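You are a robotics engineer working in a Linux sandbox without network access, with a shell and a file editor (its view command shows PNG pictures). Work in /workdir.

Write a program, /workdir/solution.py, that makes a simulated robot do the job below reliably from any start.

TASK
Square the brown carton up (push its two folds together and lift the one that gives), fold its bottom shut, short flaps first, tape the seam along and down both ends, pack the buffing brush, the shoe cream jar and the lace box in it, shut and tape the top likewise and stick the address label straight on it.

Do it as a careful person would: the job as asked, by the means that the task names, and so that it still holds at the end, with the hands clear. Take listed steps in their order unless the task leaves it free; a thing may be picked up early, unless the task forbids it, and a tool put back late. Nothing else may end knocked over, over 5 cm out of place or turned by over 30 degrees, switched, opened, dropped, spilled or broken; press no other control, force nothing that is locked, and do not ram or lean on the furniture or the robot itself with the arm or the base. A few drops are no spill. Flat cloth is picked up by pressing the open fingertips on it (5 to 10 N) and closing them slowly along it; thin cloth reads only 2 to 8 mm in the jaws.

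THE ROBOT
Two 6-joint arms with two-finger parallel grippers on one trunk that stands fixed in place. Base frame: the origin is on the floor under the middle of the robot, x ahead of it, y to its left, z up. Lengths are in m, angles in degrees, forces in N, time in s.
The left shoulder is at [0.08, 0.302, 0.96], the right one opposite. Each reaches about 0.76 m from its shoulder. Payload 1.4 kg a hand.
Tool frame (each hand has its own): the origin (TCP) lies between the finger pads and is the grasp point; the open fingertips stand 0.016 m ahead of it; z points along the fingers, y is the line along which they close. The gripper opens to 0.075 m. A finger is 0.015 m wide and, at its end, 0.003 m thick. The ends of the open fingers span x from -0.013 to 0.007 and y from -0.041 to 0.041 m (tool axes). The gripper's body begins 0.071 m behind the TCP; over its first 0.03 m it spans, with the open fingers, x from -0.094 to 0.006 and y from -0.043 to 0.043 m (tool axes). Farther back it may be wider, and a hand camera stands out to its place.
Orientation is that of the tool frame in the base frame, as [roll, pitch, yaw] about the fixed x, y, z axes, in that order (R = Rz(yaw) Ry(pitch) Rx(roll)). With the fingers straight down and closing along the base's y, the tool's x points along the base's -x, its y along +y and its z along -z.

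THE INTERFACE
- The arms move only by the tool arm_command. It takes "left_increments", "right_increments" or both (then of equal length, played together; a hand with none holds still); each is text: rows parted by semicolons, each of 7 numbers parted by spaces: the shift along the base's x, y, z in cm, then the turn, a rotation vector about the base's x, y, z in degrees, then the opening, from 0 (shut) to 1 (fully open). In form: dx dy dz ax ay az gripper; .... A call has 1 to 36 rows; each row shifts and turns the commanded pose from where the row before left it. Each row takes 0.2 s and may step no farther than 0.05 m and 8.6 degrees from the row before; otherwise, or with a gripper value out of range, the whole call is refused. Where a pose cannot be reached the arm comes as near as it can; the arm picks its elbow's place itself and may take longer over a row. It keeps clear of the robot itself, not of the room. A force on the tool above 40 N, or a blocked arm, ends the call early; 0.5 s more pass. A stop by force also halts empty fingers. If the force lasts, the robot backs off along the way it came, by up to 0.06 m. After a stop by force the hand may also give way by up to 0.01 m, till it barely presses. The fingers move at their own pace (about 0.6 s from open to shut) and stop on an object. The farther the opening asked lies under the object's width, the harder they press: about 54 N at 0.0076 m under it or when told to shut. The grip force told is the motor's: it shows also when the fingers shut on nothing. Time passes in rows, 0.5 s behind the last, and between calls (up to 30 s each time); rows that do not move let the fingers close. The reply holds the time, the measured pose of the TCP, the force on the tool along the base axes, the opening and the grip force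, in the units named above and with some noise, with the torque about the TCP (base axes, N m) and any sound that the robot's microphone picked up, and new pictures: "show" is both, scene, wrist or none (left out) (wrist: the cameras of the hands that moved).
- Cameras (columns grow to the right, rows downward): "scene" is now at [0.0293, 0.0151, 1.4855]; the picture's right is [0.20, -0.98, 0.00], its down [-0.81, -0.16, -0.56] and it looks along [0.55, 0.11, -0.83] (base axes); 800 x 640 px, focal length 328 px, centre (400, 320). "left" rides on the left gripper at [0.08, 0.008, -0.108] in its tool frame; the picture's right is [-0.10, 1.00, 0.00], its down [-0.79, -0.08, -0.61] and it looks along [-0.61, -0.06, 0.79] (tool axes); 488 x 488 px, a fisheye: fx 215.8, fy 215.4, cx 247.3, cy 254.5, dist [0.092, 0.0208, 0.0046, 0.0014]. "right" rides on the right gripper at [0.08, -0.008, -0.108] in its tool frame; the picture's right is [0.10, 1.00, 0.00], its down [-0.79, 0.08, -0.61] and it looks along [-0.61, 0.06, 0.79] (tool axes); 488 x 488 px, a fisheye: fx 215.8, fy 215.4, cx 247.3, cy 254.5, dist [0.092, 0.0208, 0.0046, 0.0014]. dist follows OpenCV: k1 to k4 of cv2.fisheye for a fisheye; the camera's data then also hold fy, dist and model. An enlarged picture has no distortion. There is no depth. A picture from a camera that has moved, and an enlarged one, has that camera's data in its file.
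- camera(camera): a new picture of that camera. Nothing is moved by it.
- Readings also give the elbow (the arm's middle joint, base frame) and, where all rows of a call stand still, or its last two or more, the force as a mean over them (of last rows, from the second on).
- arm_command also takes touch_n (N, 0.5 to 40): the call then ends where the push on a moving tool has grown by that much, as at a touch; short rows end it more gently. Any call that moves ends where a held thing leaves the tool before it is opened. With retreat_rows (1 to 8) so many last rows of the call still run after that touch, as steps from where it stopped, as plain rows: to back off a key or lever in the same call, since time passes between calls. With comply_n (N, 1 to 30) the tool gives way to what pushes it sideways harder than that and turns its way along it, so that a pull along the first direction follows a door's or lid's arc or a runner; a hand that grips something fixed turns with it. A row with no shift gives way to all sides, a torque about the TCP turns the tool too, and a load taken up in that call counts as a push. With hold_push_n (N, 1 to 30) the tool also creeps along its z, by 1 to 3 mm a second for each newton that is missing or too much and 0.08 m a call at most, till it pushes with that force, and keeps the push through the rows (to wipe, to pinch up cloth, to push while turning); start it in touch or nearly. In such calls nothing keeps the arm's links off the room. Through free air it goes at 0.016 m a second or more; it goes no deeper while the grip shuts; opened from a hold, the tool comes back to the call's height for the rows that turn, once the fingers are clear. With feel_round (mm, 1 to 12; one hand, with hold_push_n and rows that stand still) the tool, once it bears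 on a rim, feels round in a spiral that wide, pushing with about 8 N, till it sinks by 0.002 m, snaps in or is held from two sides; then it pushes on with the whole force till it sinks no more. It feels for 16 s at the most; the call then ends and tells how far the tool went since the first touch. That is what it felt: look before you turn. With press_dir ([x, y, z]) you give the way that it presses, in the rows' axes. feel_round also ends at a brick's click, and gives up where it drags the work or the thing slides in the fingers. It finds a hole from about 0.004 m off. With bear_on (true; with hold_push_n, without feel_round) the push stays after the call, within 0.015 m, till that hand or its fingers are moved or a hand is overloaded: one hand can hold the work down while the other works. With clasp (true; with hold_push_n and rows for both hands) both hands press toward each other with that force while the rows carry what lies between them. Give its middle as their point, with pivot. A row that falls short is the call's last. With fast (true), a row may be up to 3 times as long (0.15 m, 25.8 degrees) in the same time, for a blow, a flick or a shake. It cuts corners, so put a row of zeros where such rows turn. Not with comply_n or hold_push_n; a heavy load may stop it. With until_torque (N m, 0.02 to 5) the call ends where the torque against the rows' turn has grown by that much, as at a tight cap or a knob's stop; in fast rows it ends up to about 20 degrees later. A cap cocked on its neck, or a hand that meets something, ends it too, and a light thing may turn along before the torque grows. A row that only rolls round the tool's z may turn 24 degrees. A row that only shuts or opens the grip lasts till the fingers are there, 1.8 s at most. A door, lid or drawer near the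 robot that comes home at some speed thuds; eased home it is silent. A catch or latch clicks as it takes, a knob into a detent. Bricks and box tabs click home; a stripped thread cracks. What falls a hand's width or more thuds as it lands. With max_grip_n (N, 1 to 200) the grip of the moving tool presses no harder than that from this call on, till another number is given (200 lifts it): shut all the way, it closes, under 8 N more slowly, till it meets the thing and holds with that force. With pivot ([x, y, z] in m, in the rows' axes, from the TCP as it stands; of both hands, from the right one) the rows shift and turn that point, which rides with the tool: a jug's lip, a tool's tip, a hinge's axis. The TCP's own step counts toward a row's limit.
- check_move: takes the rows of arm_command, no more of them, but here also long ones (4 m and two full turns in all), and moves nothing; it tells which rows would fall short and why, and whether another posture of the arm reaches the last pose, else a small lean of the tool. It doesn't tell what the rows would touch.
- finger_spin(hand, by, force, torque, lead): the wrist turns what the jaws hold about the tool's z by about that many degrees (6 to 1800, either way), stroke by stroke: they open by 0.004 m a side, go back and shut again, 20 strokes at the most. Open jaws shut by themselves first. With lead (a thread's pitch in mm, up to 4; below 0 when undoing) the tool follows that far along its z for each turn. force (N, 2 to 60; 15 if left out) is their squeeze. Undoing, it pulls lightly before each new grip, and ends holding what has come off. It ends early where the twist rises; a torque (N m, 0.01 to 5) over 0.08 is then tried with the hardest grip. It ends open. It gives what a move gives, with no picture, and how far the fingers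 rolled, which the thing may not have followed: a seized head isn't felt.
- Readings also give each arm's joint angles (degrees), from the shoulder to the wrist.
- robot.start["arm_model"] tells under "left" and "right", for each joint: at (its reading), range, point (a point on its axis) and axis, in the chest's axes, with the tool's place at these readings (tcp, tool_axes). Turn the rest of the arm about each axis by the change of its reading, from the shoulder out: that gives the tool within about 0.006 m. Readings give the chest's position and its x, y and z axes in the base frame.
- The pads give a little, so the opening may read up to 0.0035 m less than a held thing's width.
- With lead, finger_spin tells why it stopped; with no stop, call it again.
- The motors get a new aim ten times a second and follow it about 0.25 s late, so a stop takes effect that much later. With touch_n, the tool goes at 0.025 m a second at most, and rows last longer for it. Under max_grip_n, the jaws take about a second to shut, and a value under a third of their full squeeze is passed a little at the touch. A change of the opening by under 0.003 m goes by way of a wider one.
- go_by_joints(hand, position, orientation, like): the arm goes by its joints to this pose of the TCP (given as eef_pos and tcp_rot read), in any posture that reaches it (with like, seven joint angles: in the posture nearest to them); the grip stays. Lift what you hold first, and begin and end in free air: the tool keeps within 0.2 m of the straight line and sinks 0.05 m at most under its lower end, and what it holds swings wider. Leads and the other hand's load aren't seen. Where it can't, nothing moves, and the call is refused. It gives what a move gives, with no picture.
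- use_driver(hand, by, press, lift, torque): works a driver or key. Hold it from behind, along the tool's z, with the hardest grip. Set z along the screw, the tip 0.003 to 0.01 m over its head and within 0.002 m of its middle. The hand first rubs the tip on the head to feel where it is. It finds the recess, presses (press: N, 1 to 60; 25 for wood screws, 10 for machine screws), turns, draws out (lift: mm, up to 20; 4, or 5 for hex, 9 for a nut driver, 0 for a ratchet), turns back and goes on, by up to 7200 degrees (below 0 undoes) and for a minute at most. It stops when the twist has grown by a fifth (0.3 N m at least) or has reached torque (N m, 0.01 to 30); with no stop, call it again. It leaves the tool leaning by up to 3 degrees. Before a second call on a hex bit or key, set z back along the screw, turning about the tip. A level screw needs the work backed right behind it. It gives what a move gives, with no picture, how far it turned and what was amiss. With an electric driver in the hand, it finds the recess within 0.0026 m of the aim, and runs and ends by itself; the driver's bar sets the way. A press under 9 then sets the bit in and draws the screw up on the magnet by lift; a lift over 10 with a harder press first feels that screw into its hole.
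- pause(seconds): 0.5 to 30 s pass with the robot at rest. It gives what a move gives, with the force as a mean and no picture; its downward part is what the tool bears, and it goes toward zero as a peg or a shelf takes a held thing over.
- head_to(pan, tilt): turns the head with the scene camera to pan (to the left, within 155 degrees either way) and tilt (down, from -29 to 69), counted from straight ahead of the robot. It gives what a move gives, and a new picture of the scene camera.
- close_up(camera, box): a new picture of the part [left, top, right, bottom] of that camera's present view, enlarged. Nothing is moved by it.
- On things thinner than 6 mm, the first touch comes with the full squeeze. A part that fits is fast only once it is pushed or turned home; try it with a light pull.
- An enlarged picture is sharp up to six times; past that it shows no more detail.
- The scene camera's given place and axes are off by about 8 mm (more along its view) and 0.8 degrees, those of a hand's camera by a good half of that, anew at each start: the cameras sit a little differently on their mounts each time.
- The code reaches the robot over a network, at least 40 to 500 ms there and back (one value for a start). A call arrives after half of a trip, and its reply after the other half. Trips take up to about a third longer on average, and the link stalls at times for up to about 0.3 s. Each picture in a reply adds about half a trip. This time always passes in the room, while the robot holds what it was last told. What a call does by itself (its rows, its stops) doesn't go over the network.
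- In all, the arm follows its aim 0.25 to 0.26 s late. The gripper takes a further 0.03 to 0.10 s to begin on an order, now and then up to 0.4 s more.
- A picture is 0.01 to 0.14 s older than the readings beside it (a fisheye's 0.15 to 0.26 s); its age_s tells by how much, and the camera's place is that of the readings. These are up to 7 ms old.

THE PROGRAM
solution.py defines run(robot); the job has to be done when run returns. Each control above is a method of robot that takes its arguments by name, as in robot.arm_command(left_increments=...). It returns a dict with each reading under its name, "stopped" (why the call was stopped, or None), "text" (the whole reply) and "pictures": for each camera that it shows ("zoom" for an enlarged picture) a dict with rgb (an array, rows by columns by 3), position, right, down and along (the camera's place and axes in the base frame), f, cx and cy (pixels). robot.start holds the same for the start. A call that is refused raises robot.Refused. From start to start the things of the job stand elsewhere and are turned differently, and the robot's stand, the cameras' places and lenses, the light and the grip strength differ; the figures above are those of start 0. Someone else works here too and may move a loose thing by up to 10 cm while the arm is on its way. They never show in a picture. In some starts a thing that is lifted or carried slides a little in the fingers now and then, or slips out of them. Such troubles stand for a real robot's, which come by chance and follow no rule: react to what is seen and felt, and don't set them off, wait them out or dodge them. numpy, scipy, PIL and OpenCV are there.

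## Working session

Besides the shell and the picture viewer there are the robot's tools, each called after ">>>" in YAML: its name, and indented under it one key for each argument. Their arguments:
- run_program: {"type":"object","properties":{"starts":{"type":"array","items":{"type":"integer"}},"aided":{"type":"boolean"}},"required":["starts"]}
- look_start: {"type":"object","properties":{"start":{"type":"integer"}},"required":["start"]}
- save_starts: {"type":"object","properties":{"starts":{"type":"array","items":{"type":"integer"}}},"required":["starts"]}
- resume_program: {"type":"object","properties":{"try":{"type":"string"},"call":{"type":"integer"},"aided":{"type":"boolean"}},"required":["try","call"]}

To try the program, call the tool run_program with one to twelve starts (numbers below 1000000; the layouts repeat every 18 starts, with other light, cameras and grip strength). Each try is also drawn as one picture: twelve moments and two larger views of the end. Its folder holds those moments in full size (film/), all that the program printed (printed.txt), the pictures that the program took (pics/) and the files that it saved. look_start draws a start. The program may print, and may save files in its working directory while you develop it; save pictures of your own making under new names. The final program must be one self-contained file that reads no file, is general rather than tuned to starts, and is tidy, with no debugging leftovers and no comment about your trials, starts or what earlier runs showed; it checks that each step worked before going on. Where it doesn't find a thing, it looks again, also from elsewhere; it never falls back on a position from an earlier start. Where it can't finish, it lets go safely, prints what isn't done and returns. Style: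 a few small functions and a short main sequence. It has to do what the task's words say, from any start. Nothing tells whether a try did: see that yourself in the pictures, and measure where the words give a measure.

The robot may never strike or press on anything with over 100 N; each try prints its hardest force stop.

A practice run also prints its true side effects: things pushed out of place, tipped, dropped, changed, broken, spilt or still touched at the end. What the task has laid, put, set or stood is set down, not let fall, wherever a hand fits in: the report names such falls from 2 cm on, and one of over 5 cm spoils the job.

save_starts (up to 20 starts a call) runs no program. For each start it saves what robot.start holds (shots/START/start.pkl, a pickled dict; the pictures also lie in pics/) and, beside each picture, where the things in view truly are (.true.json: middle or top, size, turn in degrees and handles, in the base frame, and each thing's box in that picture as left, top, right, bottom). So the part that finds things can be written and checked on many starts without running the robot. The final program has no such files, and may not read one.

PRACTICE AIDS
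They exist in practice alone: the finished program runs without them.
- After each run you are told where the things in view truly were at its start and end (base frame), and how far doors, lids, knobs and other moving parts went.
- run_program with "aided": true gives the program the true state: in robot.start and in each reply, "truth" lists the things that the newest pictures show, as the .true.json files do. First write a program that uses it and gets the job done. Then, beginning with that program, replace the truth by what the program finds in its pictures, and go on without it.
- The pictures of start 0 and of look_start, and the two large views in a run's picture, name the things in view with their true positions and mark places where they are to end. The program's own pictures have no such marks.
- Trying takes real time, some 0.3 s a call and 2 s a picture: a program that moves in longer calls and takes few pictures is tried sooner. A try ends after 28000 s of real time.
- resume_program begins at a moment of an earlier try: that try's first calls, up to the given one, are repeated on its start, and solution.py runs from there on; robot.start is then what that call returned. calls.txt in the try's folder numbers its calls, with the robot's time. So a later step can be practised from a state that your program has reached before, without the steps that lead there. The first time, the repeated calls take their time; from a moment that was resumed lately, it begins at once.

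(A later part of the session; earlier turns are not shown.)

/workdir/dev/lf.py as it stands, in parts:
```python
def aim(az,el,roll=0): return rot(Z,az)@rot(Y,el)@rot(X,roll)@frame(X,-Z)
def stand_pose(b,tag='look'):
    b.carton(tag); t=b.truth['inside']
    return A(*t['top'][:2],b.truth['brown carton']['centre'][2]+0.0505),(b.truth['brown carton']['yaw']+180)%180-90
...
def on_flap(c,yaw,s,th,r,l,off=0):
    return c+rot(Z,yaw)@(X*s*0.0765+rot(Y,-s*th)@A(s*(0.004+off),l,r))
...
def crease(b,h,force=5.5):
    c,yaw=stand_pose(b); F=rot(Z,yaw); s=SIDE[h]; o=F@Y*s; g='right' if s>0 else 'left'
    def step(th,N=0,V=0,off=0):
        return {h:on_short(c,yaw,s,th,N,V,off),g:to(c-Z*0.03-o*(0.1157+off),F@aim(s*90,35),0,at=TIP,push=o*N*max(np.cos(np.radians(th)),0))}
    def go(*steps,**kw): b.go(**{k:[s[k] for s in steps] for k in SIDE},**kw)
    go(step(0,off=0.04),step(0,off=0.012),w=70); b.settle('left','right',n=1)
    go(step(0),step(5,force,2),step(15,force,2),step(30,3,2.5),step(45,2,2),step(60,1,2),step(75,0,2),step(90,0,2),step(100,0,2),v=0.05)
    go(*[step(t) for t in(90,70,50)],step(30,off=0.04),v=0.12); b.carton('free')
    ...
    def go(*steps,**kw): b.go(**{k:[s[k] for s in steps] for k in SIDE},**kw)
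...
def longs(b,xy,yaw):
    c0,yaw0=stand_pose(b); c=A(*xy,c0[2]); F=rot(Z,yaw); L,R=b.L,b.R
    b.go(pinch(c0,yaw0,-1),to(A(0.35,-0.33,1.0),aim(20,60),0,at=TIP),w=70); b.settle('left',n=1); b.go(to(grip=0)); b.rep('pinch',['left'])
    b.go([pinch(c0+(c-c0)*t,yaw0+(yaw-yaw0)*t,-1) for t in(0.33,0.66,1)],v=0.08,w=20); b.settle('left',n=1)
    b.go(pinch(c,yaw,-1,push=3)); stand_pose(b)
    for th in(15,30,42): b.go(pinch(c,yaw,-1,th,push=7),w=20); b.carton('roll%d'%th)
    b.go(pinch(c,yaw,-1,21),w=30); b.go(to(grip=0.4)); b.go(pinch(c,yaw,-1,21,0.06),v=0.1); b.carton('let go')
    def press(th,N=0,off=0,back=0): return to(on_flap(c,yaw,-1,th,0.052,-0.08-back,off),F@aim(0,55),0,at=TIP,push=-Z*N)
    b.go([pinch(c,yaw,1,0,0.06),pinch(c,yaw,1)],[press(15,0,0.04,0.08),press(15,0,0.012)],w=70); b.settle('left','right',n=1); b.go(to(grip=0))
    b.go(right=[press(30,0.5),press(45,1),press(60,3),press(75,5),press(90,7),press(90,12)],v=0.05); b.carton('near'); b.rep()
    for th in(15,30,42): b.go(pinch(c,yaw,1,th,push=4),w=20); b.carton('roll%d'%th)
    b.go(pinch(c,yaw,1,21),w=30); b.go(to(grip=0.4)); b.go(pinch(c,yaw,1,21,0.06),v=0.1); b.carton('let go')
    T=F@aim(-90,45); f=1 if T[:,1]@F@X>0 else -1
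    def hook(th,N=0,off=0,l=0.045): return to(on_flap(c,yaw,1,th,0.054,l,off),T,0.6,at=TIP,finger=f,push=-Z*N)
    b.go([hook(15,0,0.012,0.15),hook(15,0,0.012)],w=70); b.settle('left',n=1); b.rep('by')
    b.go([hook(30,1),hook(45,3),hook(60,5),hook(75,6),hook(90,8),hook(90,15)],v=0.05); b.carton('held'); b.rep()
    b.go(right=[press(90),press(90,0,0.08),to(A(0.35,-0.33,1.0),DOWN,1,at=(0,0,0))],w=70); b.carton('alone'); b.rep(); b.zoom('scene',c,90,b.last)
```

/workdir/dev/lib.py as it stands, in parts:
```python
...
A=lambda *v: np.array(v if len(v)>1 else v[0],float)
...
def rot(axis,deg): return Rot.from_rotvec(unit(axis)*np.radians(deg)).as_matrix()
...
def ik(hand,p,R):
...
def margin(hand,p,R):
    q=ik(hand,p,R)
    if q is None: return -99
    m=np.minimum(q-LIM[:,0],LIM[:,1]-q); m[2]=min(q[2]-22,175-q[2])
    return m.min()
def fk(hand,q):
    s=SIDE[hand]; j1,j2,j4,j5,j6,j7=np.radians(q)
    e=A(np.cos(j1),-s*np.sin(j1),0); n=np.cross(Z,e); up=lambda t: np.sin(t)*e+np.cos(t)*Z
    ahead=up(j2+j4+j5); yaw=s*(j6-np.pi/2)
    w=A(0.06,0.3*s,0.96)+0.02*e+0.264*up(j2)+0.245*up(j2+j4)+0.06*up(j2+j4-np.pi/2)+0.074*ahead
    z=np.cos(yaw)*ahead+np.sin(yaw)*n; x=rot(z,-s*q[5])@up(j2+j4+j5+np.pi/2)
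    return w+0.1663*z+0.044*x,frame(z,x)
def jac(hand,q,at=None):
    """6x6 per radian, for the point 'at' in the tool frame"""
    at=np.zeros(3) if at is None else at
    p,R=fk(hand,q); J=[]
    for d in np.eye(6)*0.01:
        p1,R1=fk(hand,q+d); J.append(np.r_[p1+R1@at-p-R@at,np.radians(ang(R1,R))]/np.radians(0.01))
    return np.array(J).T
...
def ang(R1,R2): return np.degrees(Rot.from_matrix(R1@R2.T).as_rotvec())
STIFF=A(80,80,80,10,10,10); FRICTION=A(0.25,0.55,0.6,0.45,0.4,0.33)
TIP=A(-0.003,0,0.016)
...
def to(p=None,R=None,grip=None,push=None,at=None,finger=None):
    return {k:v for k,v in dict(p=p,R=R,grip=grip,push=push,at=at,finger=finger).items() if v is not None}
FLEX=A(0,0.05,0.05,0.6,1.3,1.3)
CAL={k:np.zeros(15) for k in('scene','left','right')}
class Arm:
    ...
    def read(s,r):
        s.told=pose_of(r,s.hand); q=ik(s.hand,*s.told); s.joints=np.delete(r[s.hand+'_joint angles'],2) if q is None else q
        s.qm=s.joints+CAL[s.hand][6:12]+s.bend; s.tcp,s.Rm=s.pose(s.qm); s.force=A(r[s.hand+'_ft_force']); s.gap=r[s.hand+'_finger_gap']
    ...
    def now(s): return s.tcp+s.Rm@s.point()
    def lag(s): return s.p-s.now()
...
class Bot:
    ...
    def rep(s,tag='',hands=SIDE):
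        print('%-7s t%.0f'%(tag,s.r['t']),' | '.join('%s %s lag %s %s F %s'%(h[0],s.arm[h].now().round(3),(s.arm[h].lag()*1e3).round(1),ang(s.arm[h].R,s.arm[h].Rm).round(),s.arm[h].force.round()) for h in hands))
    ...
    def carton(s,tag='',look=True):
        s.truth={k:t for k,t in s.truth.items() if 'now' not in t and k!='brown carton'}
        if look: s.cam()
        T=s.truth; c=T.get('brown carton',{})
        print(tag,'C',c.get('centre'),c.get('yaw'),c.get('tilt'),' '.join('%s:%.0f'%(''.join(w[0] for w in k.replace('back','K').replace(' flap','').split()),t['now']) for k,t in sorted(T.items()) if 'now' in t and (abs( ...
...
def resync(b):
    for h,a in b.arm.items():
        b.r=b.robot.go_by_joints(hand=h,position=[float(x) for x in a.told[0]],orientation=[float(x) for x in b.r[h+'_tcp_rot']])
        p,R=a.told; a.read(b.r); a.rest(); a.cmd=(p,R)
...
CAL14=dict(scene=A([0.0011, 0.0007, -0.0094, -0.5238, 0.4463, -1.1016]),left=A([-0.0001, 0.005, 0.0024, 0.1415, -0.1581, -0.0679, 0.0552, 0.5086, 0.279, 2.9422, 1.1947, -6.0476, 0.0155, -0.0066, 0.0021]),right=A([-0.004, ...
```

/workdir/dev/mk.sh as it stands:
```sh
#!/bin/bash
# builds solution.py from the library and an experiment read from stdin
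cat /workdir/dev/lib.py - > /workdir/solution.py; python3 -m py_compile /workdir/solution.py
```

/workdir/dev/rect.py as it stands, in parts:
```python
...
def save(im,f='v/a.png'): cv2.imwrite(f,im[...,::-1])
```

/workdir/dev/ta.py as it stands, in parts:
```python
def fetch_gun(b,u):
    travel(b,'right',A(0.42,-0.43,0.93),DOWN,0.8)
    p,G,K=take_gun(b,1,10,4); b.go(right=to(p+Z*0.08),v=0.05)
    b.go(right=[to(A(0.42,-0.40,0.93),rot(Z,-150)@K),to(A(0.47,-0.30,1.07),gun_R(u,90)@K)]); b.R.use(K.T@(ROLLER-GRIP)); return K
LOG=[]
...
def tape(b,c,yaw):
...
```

>>> resume_program:
  try: "050_start14"
  call: 117
  aided: true

```text
start 14: the program ran to its end; ended at 350 s after 89 calls; force stops 0; side effects: care carton front bottom is still touched; care gun is still touched; care carton back bottom is still touched; picture: runs/058_start14/film.png
truly, at the start (base frame, m): buffing brush middle [0.392, 0.166, 0.757], turned -3.0 degrees; brown carton inside top [0.372, -0.023, 0.818], turned -85.0 degrees; shoe cream jar middle [0.402, -0.534, 0.76], turned -166.0 degrees; lace box middle [0.396, 0.291, 0.752], turned 132.0 degrees; address label middle [0.518, 0.237, 0.815], turned -98.0 degrees; brown carton back bottom flap middle [0.341, -0.176, 0.751], turned to 0.0 degrees (shut 90.0, open 0.0); brown carton front bottom flap middle [0.328, -0.027, 0.742], turned to 0.0 degrees (shut 90.0, open 0.0); brown carton left bottom flap middle [0.329, 0.009, 0.748], turned to 0.0 degrees (shut 90.0, open 0.0); brown carton back wall middle [0.429, -0.169, 0.751], turned to 178.0 degrees (shut 90.0, open 0.0); brown carton left wall middle [0.413, 0.016, 0.748], turned to 2.0 degrees (shut 90.0, open 0.0); brown carton back top flap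 middle [0.518, -0.161, 0.751], turned to 0.0 degrees (shut 90.0, open 0.0); brown carton front top flap middle [0.505, -0.012, 0.742], turned to 0.0 degrees (shut 90.0, open 0.0); brown carton left top flap middle [0.498, 0.023, 0.748], turned to 0.0 degrees (shut 90.0, open 0.0); label feeder middle [0.543, 0.233, 0.777], turned -98.0 degrees; red tape gun middle [0.556, -0.381, 0.769], turned 8.0 degrees; leaflet middle [0.736, -0.05, 0.873], turned -89.0 degrees
truly, at the end (base frame, m): brown carton middle [0.444, -0.143, 0.866], turned -31.0 degrees; buffing brush middle [0.359, 0.426, 0.757], turned -6.0 degrees; shoe cream jar middle [0.395, -0.531, 0.76], turned -166.0 degrees; lace box middle [0.396, 0.291, 0.752], turned 132.0 degrees; address label middle [0.516, 0.245, 0.815], turned -102.0 degrees; brown carton left bottom flap middle [0.422, -0.042, 0.914], turned to 89.0 degrees (shut 90.0, open 0.0); brown carton front bottom flap middle [0.462, -0.114, 0.934], turned to 63.0 degrees (shut 90.0, open 0.0); red tape gun middle [0.515, -0.183, 1.082], turned -104.0 degrees; brown carton back bottom flap middle [0.513, -0.041, 0.939], turned to 54.4 degrees (shut 90.0, open 0.0); brown carton left wall middle [0.391, -0.021, 0.866], turned to 87.4 degrees (shut 90.0, open 0.0); brown carton right bottom flap middle [0.55, -0.115, 0.914], turned to 89.3 degrees (shut 90.0, open 0.0); brown carton back wall middle [0.529, -0.015, 0.866], turned to 92.6 degrees (shut 90.0, open 0.0); brown carton left top flap middle [0.391, -0.021, 0.781], turned to 0.8 degrees (shut 90.0, open 0.0); brown carton front top flap middle [0.443, -0.145, 0.778], turned to -3.0 degrees (shut 90.0, open 0.0); brown carton right wall middle [0.582, -0.136, 0.866], turned to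 87.4 degrees (shut 90.0, open 0.0); brown carton back top flap middle [0.527, -0.017, 0.778], turned to 4.0 degrees (shut 90.0, open 0.0)
truly, parts that move: brown carton back bottom flap turns from 90 (shut) to 0 (open) degrees: 0 at the start, 0 to 82.3 on the way, 54.4 at the end; brown carton front bottom flap turns from 90 (shut) to 0 (open) degrees: 0 at the start, -1 to 90.3 on the way, 63 at the end; brown carton left bottom flap turns from 90 (shut) to 0 (open) degrees: 0 at the start, -0.1 to 140.4 on the way, 89 at the end; brown carton back wall turns from 90 (shut) to 0 (open) degrees: 178 at the start, 45 to 178 on the way, 92.6 at the end; brown carton left wall turns from 90 (shut) to 0 (open) degrees: 2 at the start, 2 to 135 on the way, 87.4 at the end; brown carton back top flap turns from 90 (shut) to 0 (open) degrees: 0 at the start, 0 to 4 on the way, 4 at the end; brown carton front top flap turns from 90 (shut) to 0 (open) degrees: 0 at the start, -3 to 2.9 on the way, -3 at the end; brown carton left top flap turns from 90 (shut) to 0 (open) degrees: 0 at the start, 0 to 5.5 on the way, 0.8 at the end
.025  0.972] lag [-1.   0.2  0.4] [ 0. -0. -0.] F [-4.  3. -2.] | r [ 0.489 -0.184  0.927] lag [-3.6 -2.3 -6.1] [-0.  1.  0.] F [-0. -2. 16.]
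   >> t287 ['stopped in row 14 (left hand): the arm was blocked (hand on something outside); the commanded pose is now the measured one']
held C [0.402, -0.16, 0.866] -46.0 90 Kb:82 Kt:2 Kw:90 fb:89 ft:-1 lb:90 lw:90 rb:90
        t287 l [ 0.456 -0.074  0.943] lag [0. 0. 0.] [0. 0. 0.] F [-0.  1.  2.] | r [ 0.493 -0.182  0.93 ] lag [0. 0. 0.] [0. 0. 0.] F [-0.  0.  3.]
alone C [0.402, -0.161, 0.866] -46.0 90 Kb:77 Kt:2 Kw:90 fb:76 lb:89 lw:90 rb:89
        t291 l [ 0.456 -0.075  0.946] lag [-0.9  1.3 -3.4] [ 0.  0. -0.] F [-0.  1.  2.] | r [ 0.344 -0.332  0.995] lag [6.  2.2 4.8] [-0. -2.  0.] F [4. 1. 2.]
look C [0.402, -0.161, 0.866] -46.0 90 Kb:77 Kt:2 Kw:90 fb:76 lb:89 lw:90 rb:89 rw:90
        t291 l [ 0.456 -0.075  0.946] lag [-0.9  1.3 -3.4] [ 0.  0. -0.] F [-0.  1.  2.] | r [ 0.344 -0.332  0.995] lag [6.  2.2 4.8] [-0. -2.  0.] F [4. 1. 2.]
gun [0.491, -0.479, 0.769] -105.0 0
margin 35.52707636551888 28.1074358260732
at      t303 r [ 0.483 -0.43   0.765] lag [2.9 0.8 2.3] [ 0. -0.  0.] F [-7.  1.  1.]
gap 0.0219 51.5 [-4.2, 0.5, 2.1]
!! limit right [ -8.  39.  63.  88.  98. -39.] [ 0.42 -0.4   0.93]
   l -126 h -45 at [   3. -146.  -38.] true [   3. -141.  -39.] T 0.0 side 0.7 felt [ 0.9  4.7 -0.6] C [38. -1. -5.]
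   l -126 h -25 at [   0. -143.  -23.] true [  -2. -137.  -23.] T 0.0 side 0.8 felt [1.1 4.6 0. ] C [36.  1. -5.]
   l -126 h  -8 at [   0. -143.   -8.] true [   0. -137.   -9.] T 0.0 side 0.8 felt [0.8 4.7 0.5] C [37.  2. -5.]
   l -126 h   4 at [   3. -135.    7.] true [   3. -133.    7.] T 0.0 side 0.6 felt [0.4 0.5 0. ] C [37.  2. -5.]
   l -122 h  18 at [   1. -127.   20.] true [  -1. -126.   20.] T 0.3 side -0.3 felt [ 0.1  0.3 -0.2] C [37.  2. -5.]
   l  -96 h  19 at [   5. -103.   34.] true [   3. -104.   33.] T 0.7 side -2.1 felt [ 0.4  0.7 -2.8] C [37.  2. -5.]
   l  -95 h  15 at [   3. -102.   33.] true [   1. -100.   31.] T 1.0 side -2.6 felt [ 0.9  0.9 -7.2] C [38.  2. -5.]
   l  -80 h  16 at [ -8. -85.  21.] true [-29. -80.  19.] T 1.7 side 0.5 felt [ 3.2  1.9 -9.3] C [40.  3. -5.]
   l  -60 h  16 at [  0. -79.  20.] true [-28. -72.  20.] T 2.0 side 1.1 felt [ 2.   3.3 -6.7] C [40.  3. -5.]
   l  -40 h  16 at [  1. -62.  21.] true [-30. -58.  21.] T 2.0 side 1.4 felt [ 2.5  3.6 -6.8] C [40.  3. -5.]
lost C [0.444, -0.143, 0.866] -31.0 90 Kb:54 Kw:93 fb:63 ft:-3 lb:89 lw:87 rb:89 rw:87
```

```bash
cd /workdir; head -20 runs/058_start14/printed.txt | cut -c1-200; cat > /tmp/t.py <<'E'
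exec(open('dev/lib.py').read()); exec(open('dev/lf.py').read())
def off(h,p,R,at,push):
    q=ik(h,p-R@at,R); tau=jac(h,q,at)[:3].T@push; dq=np.degrees(tau/STIFF)+FLEX*tau
    p1,R1=fk(h,q+dq); p0,R0=fk(h,q); return dq.round(1),'tcp',(np.linalg.norm(p1-p0)*1e3).round(),((p1-p0)*1e3).round(),'ang',np.linalg.norm(ang(R1,R0)).round()
c=A(0.455,-0.11,0.9165); F=rot(Z,43)
for az,el in((-90,45),(-90,52),(-90,58),(-105,50)):
    print(az,el,*off('left',c+F@A(0,0.045,0.008),F@aim(az,el),TIP,-Z*15),margin('left',c+F@A(0,0.045,0.008),F@aim(az,el)))
print(*off('left',c+F@A(0.055,0.02,0.008),F@aim(-140,30),TIP,-Z*11))
E
python3 /tmp/t.py
```

```text
look C [0.33, -0.028, 0.866] -95.0 90 Kt:1 Kw:93 lb:85 lw:87 rb:97 rw:87
pinch   t243 l [0.337 0.041 0.975] lag [ 0.1 -0.6 -0.9] [-0. -0. -0.] F [ 1. -1. -0.]
look C [0.391, -0.161, 0.866] -48.0 90 Kw:93 lb:85 lw:87 rb:88
roll15 C [0.39, -0.162, 0.867] -49.0 90 Kw:92 fb:14 lb:85 lw:88 rb:88
roll30 C [0.39, -0.162, 0.867] -49.0 90 Kw:91 fb:29 lb:86 lw:89 rb:88
roll42 C [0.391, -0.162, 0.866] -48.0 90 Kw:90 fb:41 lb:87 lw:90 rb:88
let go C [0.393, -0.162, 0.866] -48.0 90 Kw:91 fb:19 lb:85 lw:89 rb:88
near C [0.4, -0.161, 0.866] -47.0 90 Kt:1 Kw:90 fb:90 lb:90 lw:90 rb:90
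        t268 l [ 0.465 -0.007  0.975] lag [-3.7 -1.4 -0.5] [-0.  1. -1.] F [-0.  1. -0.] | r [ 0.489 -0.184  0.927] lag [-3.4 -1.8 -6.3] [-0.  1.  0.] F [ 1. -1. 17.]
roll15 C [0.4, -0.161, 0.866] -47.0 90 Kb:14 Kt:1 Kw:90 fb:90 lb:90 lw:90 rb:90
roll30 C [0.4, -0.161, 0.866] -47.0 90 Kb:29 Kt:1 Kw:90 fb:90 lb:90 lw:90 rb:90
roll42 C [0.4, -0.161, 0.866] -47.0 90 Kb:41 Kt:1 Kw:90 fb:90 lb:90 lw:90 rb:90
let go C [0.4, -0.161, 0.866] -47.0 90 Kb:18 Kt:2 Kw:90 fb:90 lb:90 lw:90 rb:90
by      t283 l [ 0.479 -0.025  0.972] lag [-1.   0.2  0.4] [ 0. -0. -0.] F [-4.  3. -2.] | r [ 0.489 -0.184  0.927] lag [-3.6 -2.3 -6.1] [-0.  1.  0.] F [-0. -2. 16.]
   >> t287 ['stopped in row 14 (left hand): the arm was blocked (hand on something outside); the commanded pose is now the measured one']
held C [0.402, -0.16, 0.866] -46.0 90 Kb:82 Kt:2 Kw:90 fb:89 ft:-1 lb:90 lw:90 rb:90
        t287 l [ 0.456 -0.074  0.943] lag [0. 0. 0.] [0. 0. 0.] F [-0.  1.  2.] | r [ 0.493 -0.182  0.93 ] lag [0. 0. 0.] [0. 0. 0.] F [-0.  0.  3.]
alone C [0.402, -0.161, 0.866] -46.0 90 Kb:77 Kt:2 Kw:90 fb:76 lb:89 lw:90 rb:89
        t291 l [ 0.456 -0.075  0.946] lag [-0.9  1.3 -3.4] [ 0.  0. -0.] F [-0.  1.  2.] | r [ 0.344 -0.332  0.995] lag [6.  2.2 4.8] [-0. -2.  0.] F [4. 1. 2.]
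look C [0.402, -0.161, 0.866] -46.0 90 Kb:77 Kt:2 Kw:90 fb:76 lb:89 lw:90 rb:89 rw:90
-90 45 [-0.   5.8  4.5 14.4  0.2 -0. ] tcp 130.0 [-62.  64. -95.] ang 25.0 69.75512518811097
-90 52 [ 0.   5.8  4.3 11.9  0.1 -0. ] tcp 114.0 [-54.  56. -84.] ang 22.0 58.60997830869688
-90 58 [-0.   5.8  4.1  9.6  0.1 -0. ] tcp 101.0 [-45.  47. -76.] ang 19.0 47.462490769403175
-105 50 [ 0.   5.8  4.3 12.1  2.3 -0. ] tcp 116.0 [-52.  58. -85.] ang 22.0 60.07359017634073
[ 0.   4.4  2.8  5.8  8.6 -0. ] tcp 82.0 [-19.  32. -74.] ang 16.0
```

```bash
cd /workdir; python3 - <<'E'
s=open('dev/lf.py').read()
s=s.replace("T=F@aim(-90,45); f=1","T=F@aim(-90,52); f=1").replace("hook(90,8),hook(90,15)]","hook(90,8),hook(90,14)]")
open('dev/lf.py','w').write(s)
s=open('dev/ta.py').read()
s=s.replace("to(A(0.42,-0.40,0.93),rot(Z,-150)@K)","to(A(0.42,-0.40,0.90),rot(Z,-140)@K)")
open('dev/ta.py','w').write(s)
E
(cat dev/lf.py dev/gun.py dev/ta.py; cat <<'E'
def run(robot):
    CAL.update(CAL14); b=Bot(robot); resync(b); b.truth.setdefault('red tape gun',dict(centre=[0.491,-0.479,0.769],yaw=-105,tilt=0))
    longs(b,(0.45,-0.11),42); c,yaw=stand_pose(b); b.rep(); tape(b,c,yaw)
E
) | dev/mk.sh
```

```text
(no output)
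```

>>> resume_program:
  try: "050_start14"
  call: 117
  aided: true

```text
start 14: the program ran to its end; ended at 328 s after 67 calls; force stops 0; side effects: care carton back bottom is still touched; care gun is still touched; picture: runs/059_start14/film.png
truly, at the start (base frame, m): buffing brush middle [0.392, 0.166, 0.757], turned -3.0 degrees; brown carton inside top [0.372, -0.023, 0.818], turned -85.0 degrees; shoe cream jar middle [0.402, -0.534, 0.76], turned -166.0 degrees; lace box middle [0.396, 0.291, 0.752], turned 132.0 degrees; address label middle [0.518, 0.237, 0.815], turned -98.0 degrees; brown carton back bottom flap middle [0.341, -0.176, 0.751], turned to 0.0 degrees (shut 90.0, open 0.0); brown carton front bottom flap middle [0.328, -0.027, 0.742], turned to 0.0 degrees (shut 90.0, open 0.0); brown carton left bottom flap middle [0.329, 0.009, 0.748], turned to 0.0 degrees (shut 90.0, open 0.0); brown carton back wall middle [0.429, -0.169, 0.751], turned to 178.0 degrees (shut 90.0, open 0.0); brown carton left wall middle [0.413, 0.016, 0.748], turned to 2.0 degrees (shut 90.0, open 0.0); brown carton back top flap middle [0.518, -0.161, 0.751], turned to 0.0 degrees (shut 90.0, open 0.0); brown carton front top flap middle [0.505, -0.012, 0.742], turned to 0.0 degrees (shut 90.0, open 0.0); brown carton left top flap middle [0.498, 0.023, 0.748], turned to 0.0 degrees (shut 90.0, open 0.0); label feeder middle [0.543, 0.233, 0.777], turned -98.0 degrees; red tape gun middle [0.556, -0.381, 0.769], turned 8.0 degrees; leaflet middle [0.736, -0.05, 0.873], turned -89.0 degrees
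truly, at the end (base frame, m): brown carton middle [0.479, -0.156, 0.868], turned -13.0 degrees; buffing brush middle [0.359, 0.426, 0.757], turned -6.0 degrees; brown carton inside top [0.496, -0.08, 0.912], turned -13.0 degrees; shoe cream jar middle [0.397, -0.532, 0.76], turned -166.0 degrees; lace box middle [0.396, 0.291, 0.752], turned 132.0 degrees; address label middle [0.516, 0.245, 0.815], turned -102.0 degrees; brown carton left bottom flap middle [0.427, -0.066, 0.915], turned to 88.8 degrees (shut 90.0, open 0.0); brown carton back bottom flap middle [0.514, -0.032, 0.945], turned to 42.3 degrees (shut 90.0, open 0.0); red tape gun middle [0.547, -0.216, 1.013], turned -157.0 degrees; brown carton front bottom flap middle [0.486, -0.125, 0.941], turned to 53.0 degrees (shut 90.0, open 0.0); brown carton left wall middle [0.39, -0.057, 0.867], turned to 87.4 degrees (shut 90.0, open 0.0); brown carton back wall middle [0.52, -0.007, 0.866], turned to 92.6 degrees (shut 90.0, open 0.0); brown carton right bottom flap middle [0.572, -0.096, 0.915], turned to 88.6 degrees (shut 90.0, open 0.0); brown carton left top flap middle [0.391, -0.058, 0.782], turned to 0.8 degrees (shut 90.0, open 0.0); brown carton right wall middle [0.609, -0.106, 0.867], turned to 87.4 degrees (shut 90.0, open 0.0); brown carton front top flap middle [0.479, -0.156, 0.779], turned to 0.7 degrees (shut 90.0, open 0.0)
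truly, parts that move: brown carton back bottom flap turns from 90 (shut) to 0 (open) degrees: 0 at the start, 0 to 52.8 on the way, 42.3 at the end; brown carton front bottom flap turns from 90 (shut) to 0 (open) degrees: 0 at the start, -0.7 to 90.3 on the way, 53 at the end; brown carton left bottom flap turns from 90 (shut) to 0 (open) degrees: 0 at the start, 0 to 90.1 on the way, 88.8 at the end; brown carton back wall turns from 90 (shut) to 0 (open) degrees: 178 at the start, 90.2 to 178 on the way, 92.6 at the end; brown carton left wall turns from 90 (shut) to 0 (open) degrees: 2 at the start, 2 to 89.8 on the way, 87.4 at the end; brown carton back top flap turns from 90 (shut) to 0 (open) degrees: 0 at the start, -0.1 to 4.3 on the way, 4.3 at the end; brown carton front top flap turns from 90 (shut) to 0 (open) degrees: 0 at the start, -0.6 to 1.1 on the way, 0.7 at the end; brown carton left top flap turns from 90 (shut) to 0 (open) degrees: 0 at the start, 0 to 0.8 on the way, 0.8 at the end
93 lb:85 lw:87 rb:97 rw:87
pinch   t244 l [0.337 0.04  0.976] lag [-0.7  0.3 -1.4] [ 0.  0. -0.] F [-0. -0. -1.]
look C [0.391, -0.161, 0.866] -48.0 90 Kw:93 lb:85 lw:87 rb:88 rw:87
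roll15 C [0.391, -0.161, 0.866] -48.0 90 Kw:92 fb:14 lb:85 lw:88 rb:88 rw:88
roll30 C [0.391, -0.161, 0.867] -48.0 90 Kw:91 fb:29 lb:86 lw:89 rb:88 rw:89
roll42 C [0.392, -0.161, 0.866] -48.0 90 Kw:90 fb:41 lb:86 lw:90 rb:88 rw:90
let go C [0.392, -0.161, 0.866] -47.0 90 Kw:91 fb:19 lb:85 lw:89 rb:88 rw:89
near C [0.399, -0.159, 0.866] -47.0 90 Kt:2 Kw:90 fb:90 lb:90 lw:90 rb:90 rw:90
        t269 l [ 0.467 -0.006  0.976] lag [-5.7 -2.1 -2. ] [-0.  1. -1.] F [-1.  1. -1.] | r [ 0.488 -0.185  0.927] lag [-2.2 -0.7 -6.3] [-0.  1.  0.] F [-2. -2. 15.]
roll15 C [0.399, -0.159, 0.866] -47.0 90 Kb:15 Kw:90 fb:90 lb:90 lw:90 rb:90 rw:90
roll30 C [0.399, -0.159, 0.866] -47.0 90 Kb:30 Kt:2 Kw:90 fb:90 lb:90 lw:90 rb:90 rw:90
roll42 C [0.399, -0.159, 0.866] -46.0 90 Kb:41 Kt:2 Kw:91 fb:90 lb:90 lw:89 rb:90 rw:89
let go C [0.399, -0.159, 0.866] -46.0 90 Kb:18 Kt:2 Kw:91 fb:90 lb:90 lw:89 rb:90 rw:89
by      t284 l [ 0.478 -0.025  0.969] lag [-0.2  0.7  3.9] [-0. -0. -0.] F [ 2. -2.  1.] | r [ 0.487 -0.185  0.927] lag [-2.1 -1.  -6.4] [-0.  1.  0.] F [-1. -1. 15.]
   >> t288 ['stopped in row 13 (left hand): the arm was blocked (hand on something outside); the commanded pose is now the measured one']
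held C [0.4, -0.16, 0.866] -45.0 90 Kb:52 Kt:1 Kw:92 fb:89 lb:90 lw:88 rb:90 rw:88
        t288 l [ 0.477 -0.048  0.947] lag [0. 0. 0.] [0. 0. 0.] F [0. 2. 2.] | r [ 0.491 -0.184  0.931] lag [0. 0. 0.] [0. 0. 0.] F [-1. -1.  3.]
alone C [0.399, -0.161, 0.866] -45.0 90 Kb:50 Kw:92 fb:53 lb:89 lw:88 rb:89 rw:88
        t293 l [ 0.478 -0.048  0.948] lag [-0.1  0.3 -1. ] [ 0.  0. -0.] F [-0.  2.  2.] | r [ 0.344 -0.332  0.997] lag [6.4 1.6 2.7] [ 0. -2. -0.] F [2. 0. 2.]
look C [0.399, -0.161, 0.866] -45.0 90 Kb:49 Kw:92 fb:53 lb:89 lw:88 rb:88 rw:88
        t293 l [ 0.478 -0.048  0.948] lag [-0.1  0.3 -1. ] [ 0.  0. -0.] F [-0.  2.  2.] | r [ 0.344 -0.332  0.997] lag [6.4 1.6 2.7] [ 0. -2. -0.] F [2. 0. 2.]
gun [0.491, -0.479, 0.769] -105.0 0
margin 35.52707636551888 28.1074358260732
at      t304 r [ 0.485 -0.43   0.762] lag [0.4 1.  4.7] [ 0. -0.  0.] F [-1.  1. -0.]
gap 0.0219 51.8 [2.1, -0.2, 0.2]
   l -126 h -45 at [ -4. -93. -43.] true [-31. -87. -41.] T 0.0 side 1.0 felt [ 1.1  1.3 -1.9] C [ 49. -11.  -4.]
lost C [0.479, -0.156, 0.868] -13.0 91 Kb:42 Kt:4 Kw:93 fb:53 lb:89 lw:87 rb:89 rw:87
```

```bash
cd /workdir; ls runs/059_start14/pics | grep png | tr '\n' ' '; python3 - <<'E'
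from PIL import Image
import glob
fs=sorted(glob.glob('runs/059_start14/pics/*_scene.png'))
print(fs[10:14])
M=Image.new('RGB',(1800,1200))
for i,f in enumerate(fs[10:12]): M.paste(Image.open(f).crop((320,170,500,320)).resize((900,750),Image.LANCZOS),(900*i,0))
M.crop((0,0,1800,750)).save('v/m.png')
E
```

```text
149_scene.png 156_scene.png 158_scene.png 160_scene.png 162_scene.png 166_scene.png 171_scene.png 173_scene.png 175_scene.png 177_scene.png 181_scene.png 185_scene.png 187_scene.png 188_zoom.png 189_scene.png 191_scene.png 205_scene.png 212_scene.png 213_scene.png 214_zoom.png ['runs/059_start14/pics/181_scene.png', 'runs/059_start14/pics/185_scene.png', 'runs/059_start14/pics/187_scene.png', 'runs/059_start14/pics/189_scene.png']
```

View /workdir/v/m.png

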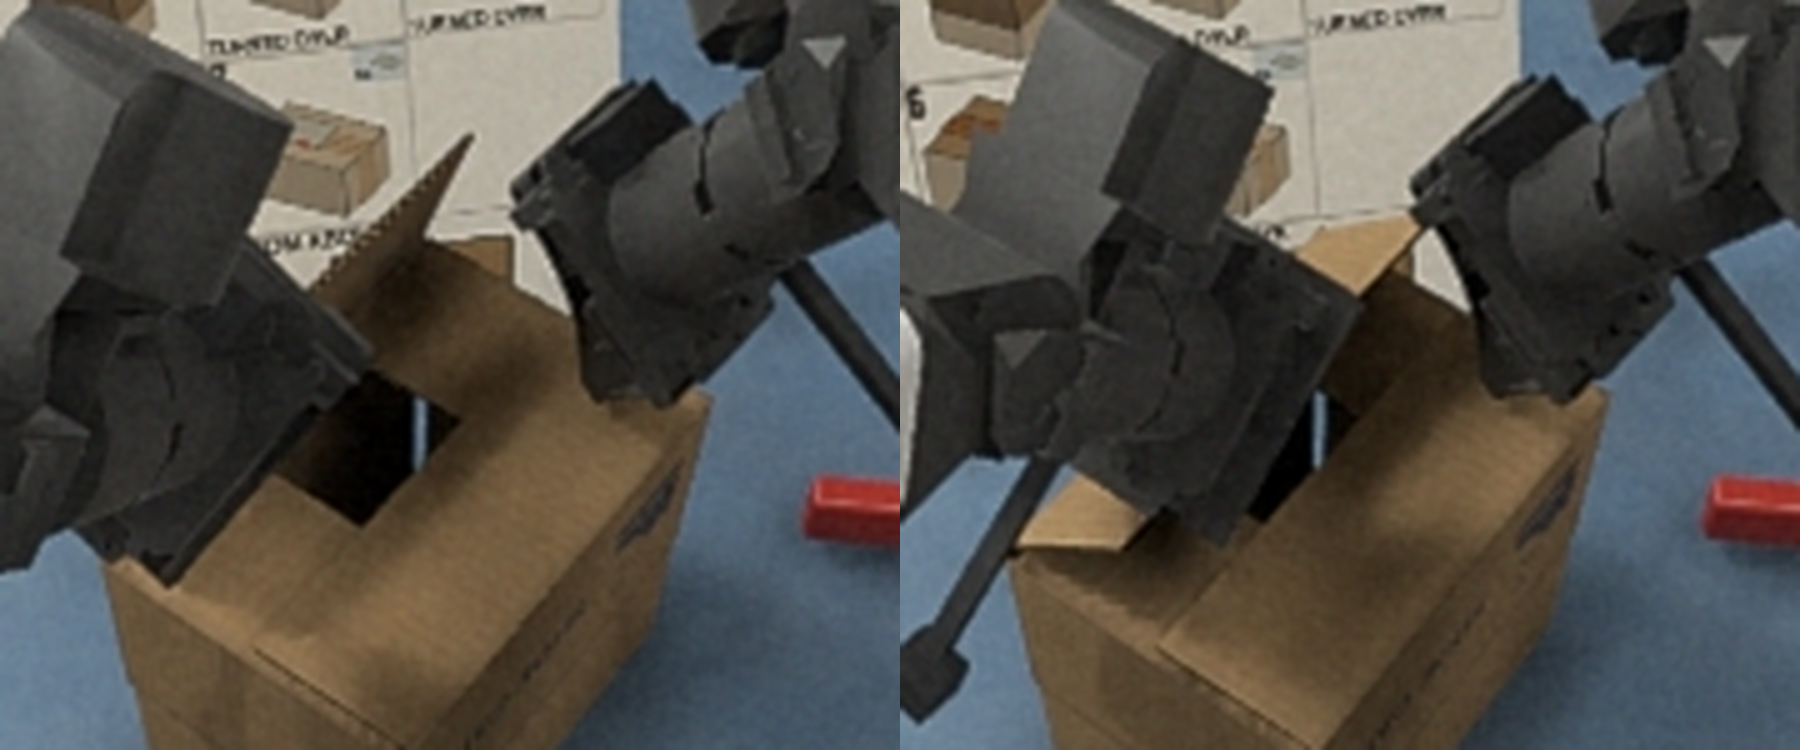

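```bash
cd /workdir; python3 - <<'E'
s=open('dev/lf.py').read()
s=s.replace("def press(th,N=0,off=0,back=0): return to(on_flap(c,yaw,-1,th,0.052,-0.08-back,off),F@aim(0,55),0,at=TIP,push=-Z*N)","def press(th,N=0,off=0,back=0): return to(on_flap(c,yaw,-1,th,0.055,-0.08-back,off),F@aim(0,55),0,at=TIP,push=F@rot(Y,th)@X*N)")
s=s.replace("[press(30,0.5),press(45,1),press(60,3),press(75,5),press(90,7),press(90,12)]","[press(30,1),press(45,2),press(60,2.5),press(75,3),press(90,4),press(90,12)]")
s=s.replace("return to(on_flap(c,yaw,1,th,0.054,l,off),T,0.6,at=TIP,finger=f,push=-Z*N)","return to(on_flap(c,yaw,1,th,0.057,l,off),T,0.55,at=TIP,finger=f,push=-F@rot(Y,-th)@X*N)")
s=s.replace("b.go([hook(30,1),hook(45,3),hook(60,5),hook(75,6),hook(90,8),hook(90,14)],v=0.05)","""
    for th,N in((30,1),(45,2),(60,2.5),(75,3),(90,4)): b.go(hook(th,N),v=0.05); print('   hook',th,(F.T@(L.now()-c)*1e3).round(),(F.T@L.lag()*1e3).round()); b.carton('   ')
    b.go(hook(90,14))""").replace("\n    \n","\n")
s=s.replace("    def press(th","    c,yaw=stand_pose(b); F=rot(Z,yaw)\n    def press(th").replace("    T=F@aim(-90,52); f=1","    c,yaw=stand_pose(b); F=rot(Z,yaw); T=F@aim(-90,52); f=1")
open('dev/lf.py','w').write(s)
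E
(cat dev/lf.py dev/gun.py dev/ta.py; cat <<'E'
def run(robot):
    CAL.update(CAL14); b=Bot(robot); resync(b); b.truth.setdefault('red tape gun',dict(centre=[0.491,-0.479,0.769],yaw=-105,tilt=0))
    longs(b,(0.45,-0.11),42); c,yaw=stand_pose(b); b.rep()
    if b.truth['back bottom flap']['now']>88: tape(b,c,yaw)
E
) | dev/mk.sh
```

```text
(no output)
```

>>> resume_program:
  try: "050_start14"
  call: 117
  aided: true

```text
start 14: the program ran to its end; ended at 303 s after 55 calls; force stops 0; side effects: care carton back bottom is still touched; care carton front bottom is still touched; picture: runs/060_start14/film.png
truly, at the start (base frame, m): buffing brush middle [0.392, 0.166, 0.757], turned -3.0 degrees; brown carton inside top [0.372, -0.023, 0.818], turned -85.0 degrees; shoe cream jar middle [0.402, -0.534, 0.76], turned -166.0 degrees; lace box middle [0.396, 0.291, 0.752], turned 132.0 degrees; address label middle [0.518, 0.237, 0.815], turned -98.0 degrees; brown carton back bottom flap middle [0.341, -0.176, 0.751], turned to 0.0 degrees (shut 90.0, open 0.0); brown carton front bottom flap middle [0.328, -0.027, 0.742], turned to 0.0 degrees (shut 90.0, open 0.0); brown carton left bottom flap middle [0.329, 0.009, 0.748], turned to 0.0 degrees (shut 90.0, open 0.0); brown carton back wall middle [0.429, -0.169, 0.751], turned to 178.0 degrees (shut 90.0, open 0.0); brown carton left wall middle [0.413, 0.016, 0.748], turned to 2.0 degrees (shut 90.0, open 0.0); brown carton back top flap middle [0.518, -0.161, 0.751], turned to 0.0 degrees (shut 90.0, open 0.0); brown carton front top flap middle [0.505, -0.012, 0.742], turned to 0.0 degrees (shut 90.0, open 0.0); brown carton left top flap middle [0.498, 0.023, 0.748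], turned to 0.0 degrees (shut 90.0, open 0.0); label feeder middle [0.543, 0.233, 0.777], turned -98.0 degrees; red tape gun middle [0.556, -0.381, 0.769], turned 8.0 degrees; leaflet middle [0.736, -0.05, 0.873], turned -89.0 degrees
truly, at the end (base frame, m): brown carton middle [0.395, -0.166, 0.866], turned -45.0 degrees; buffing brush middle [0.359, 0.426, 0.757], turned -6.0 degrees; brown carton inside top [0.45, -0.111, 0.911], turned -45.0 degrees; shoe cream jar middle [0.401, -0.534, 0.76], turned -166.0 degrees; lace box middle [0.396, 0.291, 0.752], turned 132.0 degrees; address label middle [0.516, 0.245, 0.815], turned -102.0 degrees; brown carton left bottom flap middle [0.398, -0.06, 0.913], turned to 90.4 degrees (shut 90.0, open 0.0); brown carton back bottom flap middle [0.478, -0.085, 0.919], turned to 87.4 degrees (shut 90.0, open 0.0); brown carton front bottom flap middle [0.422, -0.139, 0.917], turned to 90.3 degrees (shut 90.0, open 0.0); brown carton left wall middle [0.371, -0.033, 0.866], turned to 89.4 degrees (shut 90.0, open 0.0); brown carton back wall middle [0.505, -0.058, 0.866], turned to 90.6 degrees (shut 90.0, open 0.0); brown carton right bottom flap middle [0.502, -0.164, 0.913], turned to 90.5 degrees (shut 90.0, open 0.0); brown carton left top flap middle [0.372, -0.033, 0.781], turned to 0.8 degrees (shut 90.0, open 0.0); brown carton back top flap middle [0.506, -0.057, 0.778], turned to -2.5 degrees (shut 90.0, open 0.0); brown carton right wall middle [0.529, -0.191, 0.866], turned to 89.4 degrees (shut 90.0, open 0.0); brown carton front top flap middle [0.398, -0.163, 0.778], turned to 6.0 degrees (shut 90.0, open 0.0)
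truly, parts that move: brown carton back bottom flap turns from 90 (shut) to 0 (open) degrees: 0 at the start, 0 to 87.4 on the way, 87.4 at the end; brown carton front bottom flap turns from 90 (shut) to 0 (open) degrees: 0 at the start, -0.7 to 90.4 on the way, 90.3 at the end; brown carton left bottom flap turns from 90 (shut) to 0 (open) degrees: 0 at the start, 0 to 90.4 on the way, 90.4 at the end; brown carton back wall turns from 90 (shut) to 0 (open) degrees: 178 at the start, 89.8 to 178 on the way, 90.6 at the end; brown carton left wall turns from 90 (shut) to 0 (open) degrees: 2 at the start, 2 to 90.2 on the way, 89.4 at the end; brown carton back top flap turns from 90 (shut) to 0 (open) degrees: 0 at the start, -2.5 to 1.4 on the way, -2.5 at the end; brown carton front top flap turns from 90 (shut) to 0 (open) degrees: 0 at the start, 0 to 6 on the way, 6 at the end; brown carton left top flap turns from 90 (shut) to 0 (open) degrees: 0 at the start, 0 to 0.8 on the way, 0.8 at the end
.866] -48.0 90 Kw:91 fb:41 lb:87 lw:89 rb:88 rw:89
let go C [0.392, -0.161, 0.866] -47.0 90 Kw:91 fb:19 ft:1 lb:85 lw:89 rb:88 rw:89
look C [0.392, -0.161, 0.866] -47.0 90 Kw:91 fb:19 ft:1 lb:85 lw:89 rb:88 rw:89
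near C [0.4, -0.161, 0.866] -46.0 90 Kt:1 Kw:90 fb:90 ft:2 lb:90 lw:90 rb:90 rw:90
        t270 l [ 0.463 -0.005  0.974] lag [-4.5 -2.5  0.3] [-0.  0. -1.] F [-2.  3. -0.] | r [ 0.494 -0.182  0.927] lag [-5.7 -0.6 -6.4] [-0.  2.  0.] F [ 2.  0. 14.]
roll15 C [0.4, -0.161, 0.866] -46.0 90 Kb:15 Kw:90 fb:90 ft:2 lb:90 lw:90 rb:90 rw:90
roll30 C [0.4, -0.161, 0.866] -46.0 90 Kb:29 Kt:1 Kw:90 fb:90 ft:2 lb:90 lw:90 rb:90 rw:90
roll42 C [0.399, -0.162, 0.866] -45.0 90 Kb:41 Kt:1 Kw:90 fb:90 ft:2 lb:90 lw:90 rb:90 rw:90
let go C [0.399, -0.162, 0.866] -45.0 90 Kb:18 Kt:1 Kw:90 fb:90 ft:2 lb:90 lw:90 rb:90 rw:90
look C [0.399, -0.162, 0.866] -45.0 90 Kb:18 Kt:1 Kw:90 fb:90 ft:2 lb:90 lw:90 rb:90 rw:90
by      t286 l [ 0.478 -0.023  0.973] lag [-0.8  1.2  2.5] [-0. -0. -0.] F [ 2. -2.  2.] | r [ 0.493 -0.182  0.927] lag [-5.3 -0.6 -6.1] [-0.  2.  0.] F [ 1.  0. 15.]
   hook 30 [61. 44. 50.] [-10.   1.   2.]
    C [0.399, -0.162, 0.866] -45.0 90 Kb:22 Kw:90 fb:90 ft:2 lb:90 lw:90 rb:90 rw:90
   hook 45 [55. 44. 46.] [-16.   1.  -3.]
    C [0.399, -0.162, 0.866] -45.0 90 Kb:30 Kw:90 fb:90 ft:3 lb:90 lw:90 rb:90 rw:90
   hook 60 [49. 41. 40.] [-20.   4.  -8.]
    C [0.399, -0.163, 0.866] -45.0 90 Kb:40 Kw:90 fb:90 ft:3 lb:90 lw:90 rb:90 rw:90
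   hook 75 [48. 39. 36.] [-25.   6. -17.]
    C [0.398, -0.163, 0.866] -45.0 90 Kb:42 Kw:91 fb:90 ft:4 lb:90 lw:89 rb:90 rw:89
   hook 90 [43. 34. 25.] [-23.  11. -21.]
    C [0.398, -0.164, 0.866] -45.0 90 Kb:59 Kw:91 fb:90 ft:4 lb:90 lw:89 rb:90 rw:89
held C [0.397, -0.164, 0.866] -45.0 90 Kb:86 Kw:91 fb:90 ft:4 lb:90 lw:89 rb:90 rw:89
        t297 l [ 0.457 -0.057  0.928] lag [-20.7  -5.1  -7.3] [-1.  4. -2.] F [ 4. -0. 15.] | r [ 0.491 -0.183  0.927] lag [-3.6  0.6 -6. ] [-0.  2.  0.] F [ 0. -1. 16.]
alone C [0.396, -0.166, 0.866] -45.0 90 Kb:87 Kt:-2 Kw:91 fb:90 ft:6 lb:90 lw:89 rb:90 rw:89
        t302 l [ 0.455 -0.059  0.927] lag [-18.7  -3.6  -6.4] [-0.  3. -3.] F [ 3.  2. 14.] | r [ 0.349 -0.331  1.001] lag [ 1.1  0.9 -0.8] [ 0. -0. -0.] F [-4.  0. -1.]
look C [0.395, -0.166, 0.866] -45.0 90 Kb:87 Kt:-2 Kw:91 fb:90 ft:6 lb:90 lw:89 rb:90 rw:89
        t302 l [ 0.455 -0.059  0.927] lag [-18.7  -3.6  -6.4] [-0.  3. -3.] F [ 3.  2. 14.] | r [ 0.349 -0.331  1.001] lag [ 1.1  0.9 -0.8] [ 0. -0. -0.] F [-4.  0. -1.]
```

```bash
cd /workdir; python3 - <<'E'
s=open('dev/lf.py').read()
s=s.replace("b.go(right=[press(30,1),press(45,2),press(60,2.5),press(75,3),press(90,4),press(90,12)],v=0.05)","need=lambda th: np.interp(th,(18,45,60,90),(0,5,6.3,8)); TH=(30,45,60,75,90)\n    b.go([to(push=-F@X*0.7*need(t)*np.cos(np.radians(t))) for t in TH],[press(t,need(t)) for t in TH]+[press(90,11)],v=0.05)")
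s=s.replace("on_flap(c,yaw,-1,th,0.055,","on_flap(c,yaw,-1,th,0.058,").replace("on_flap(c,yaw,1,th,0.057,l,off),T,0.55,","on_flap(c,yaw,1,th,0.06,l,off),T,0.44,")
s=s.replace("for th,N in((30,1),(45,2),(60,2.5),(75,3),(90,4)): b.go(hook(th,N),v=0.05);","for th in TH: b.go(hook(th,need(th)),v=0.05);")
s=s.replace("    b.go(hook(90,14))","    b.go(to(at=TIP,push=-Z*16))")
open('dev/lf.py','w').write(s)
E
(cat dev/lf.py dev/gun.py dev/ta.py; cat <<'E'
def run(robot):
    CAL.update(CAL14); b=Bot(robot); resync(b); b.truth.setdefault('red tape gun',dict(centre=[0.491,-0.479,0.769],yaw=-105,tilt=0))
    longs(b,(0.45,-0.11),42); c,yaw=stand_pose(b); b.rep()
    if b.truth['back bottom flap']['now']>88: tape(b,c,yaw)
E
) | dev/mk.sh
```

```text
(no output)
```

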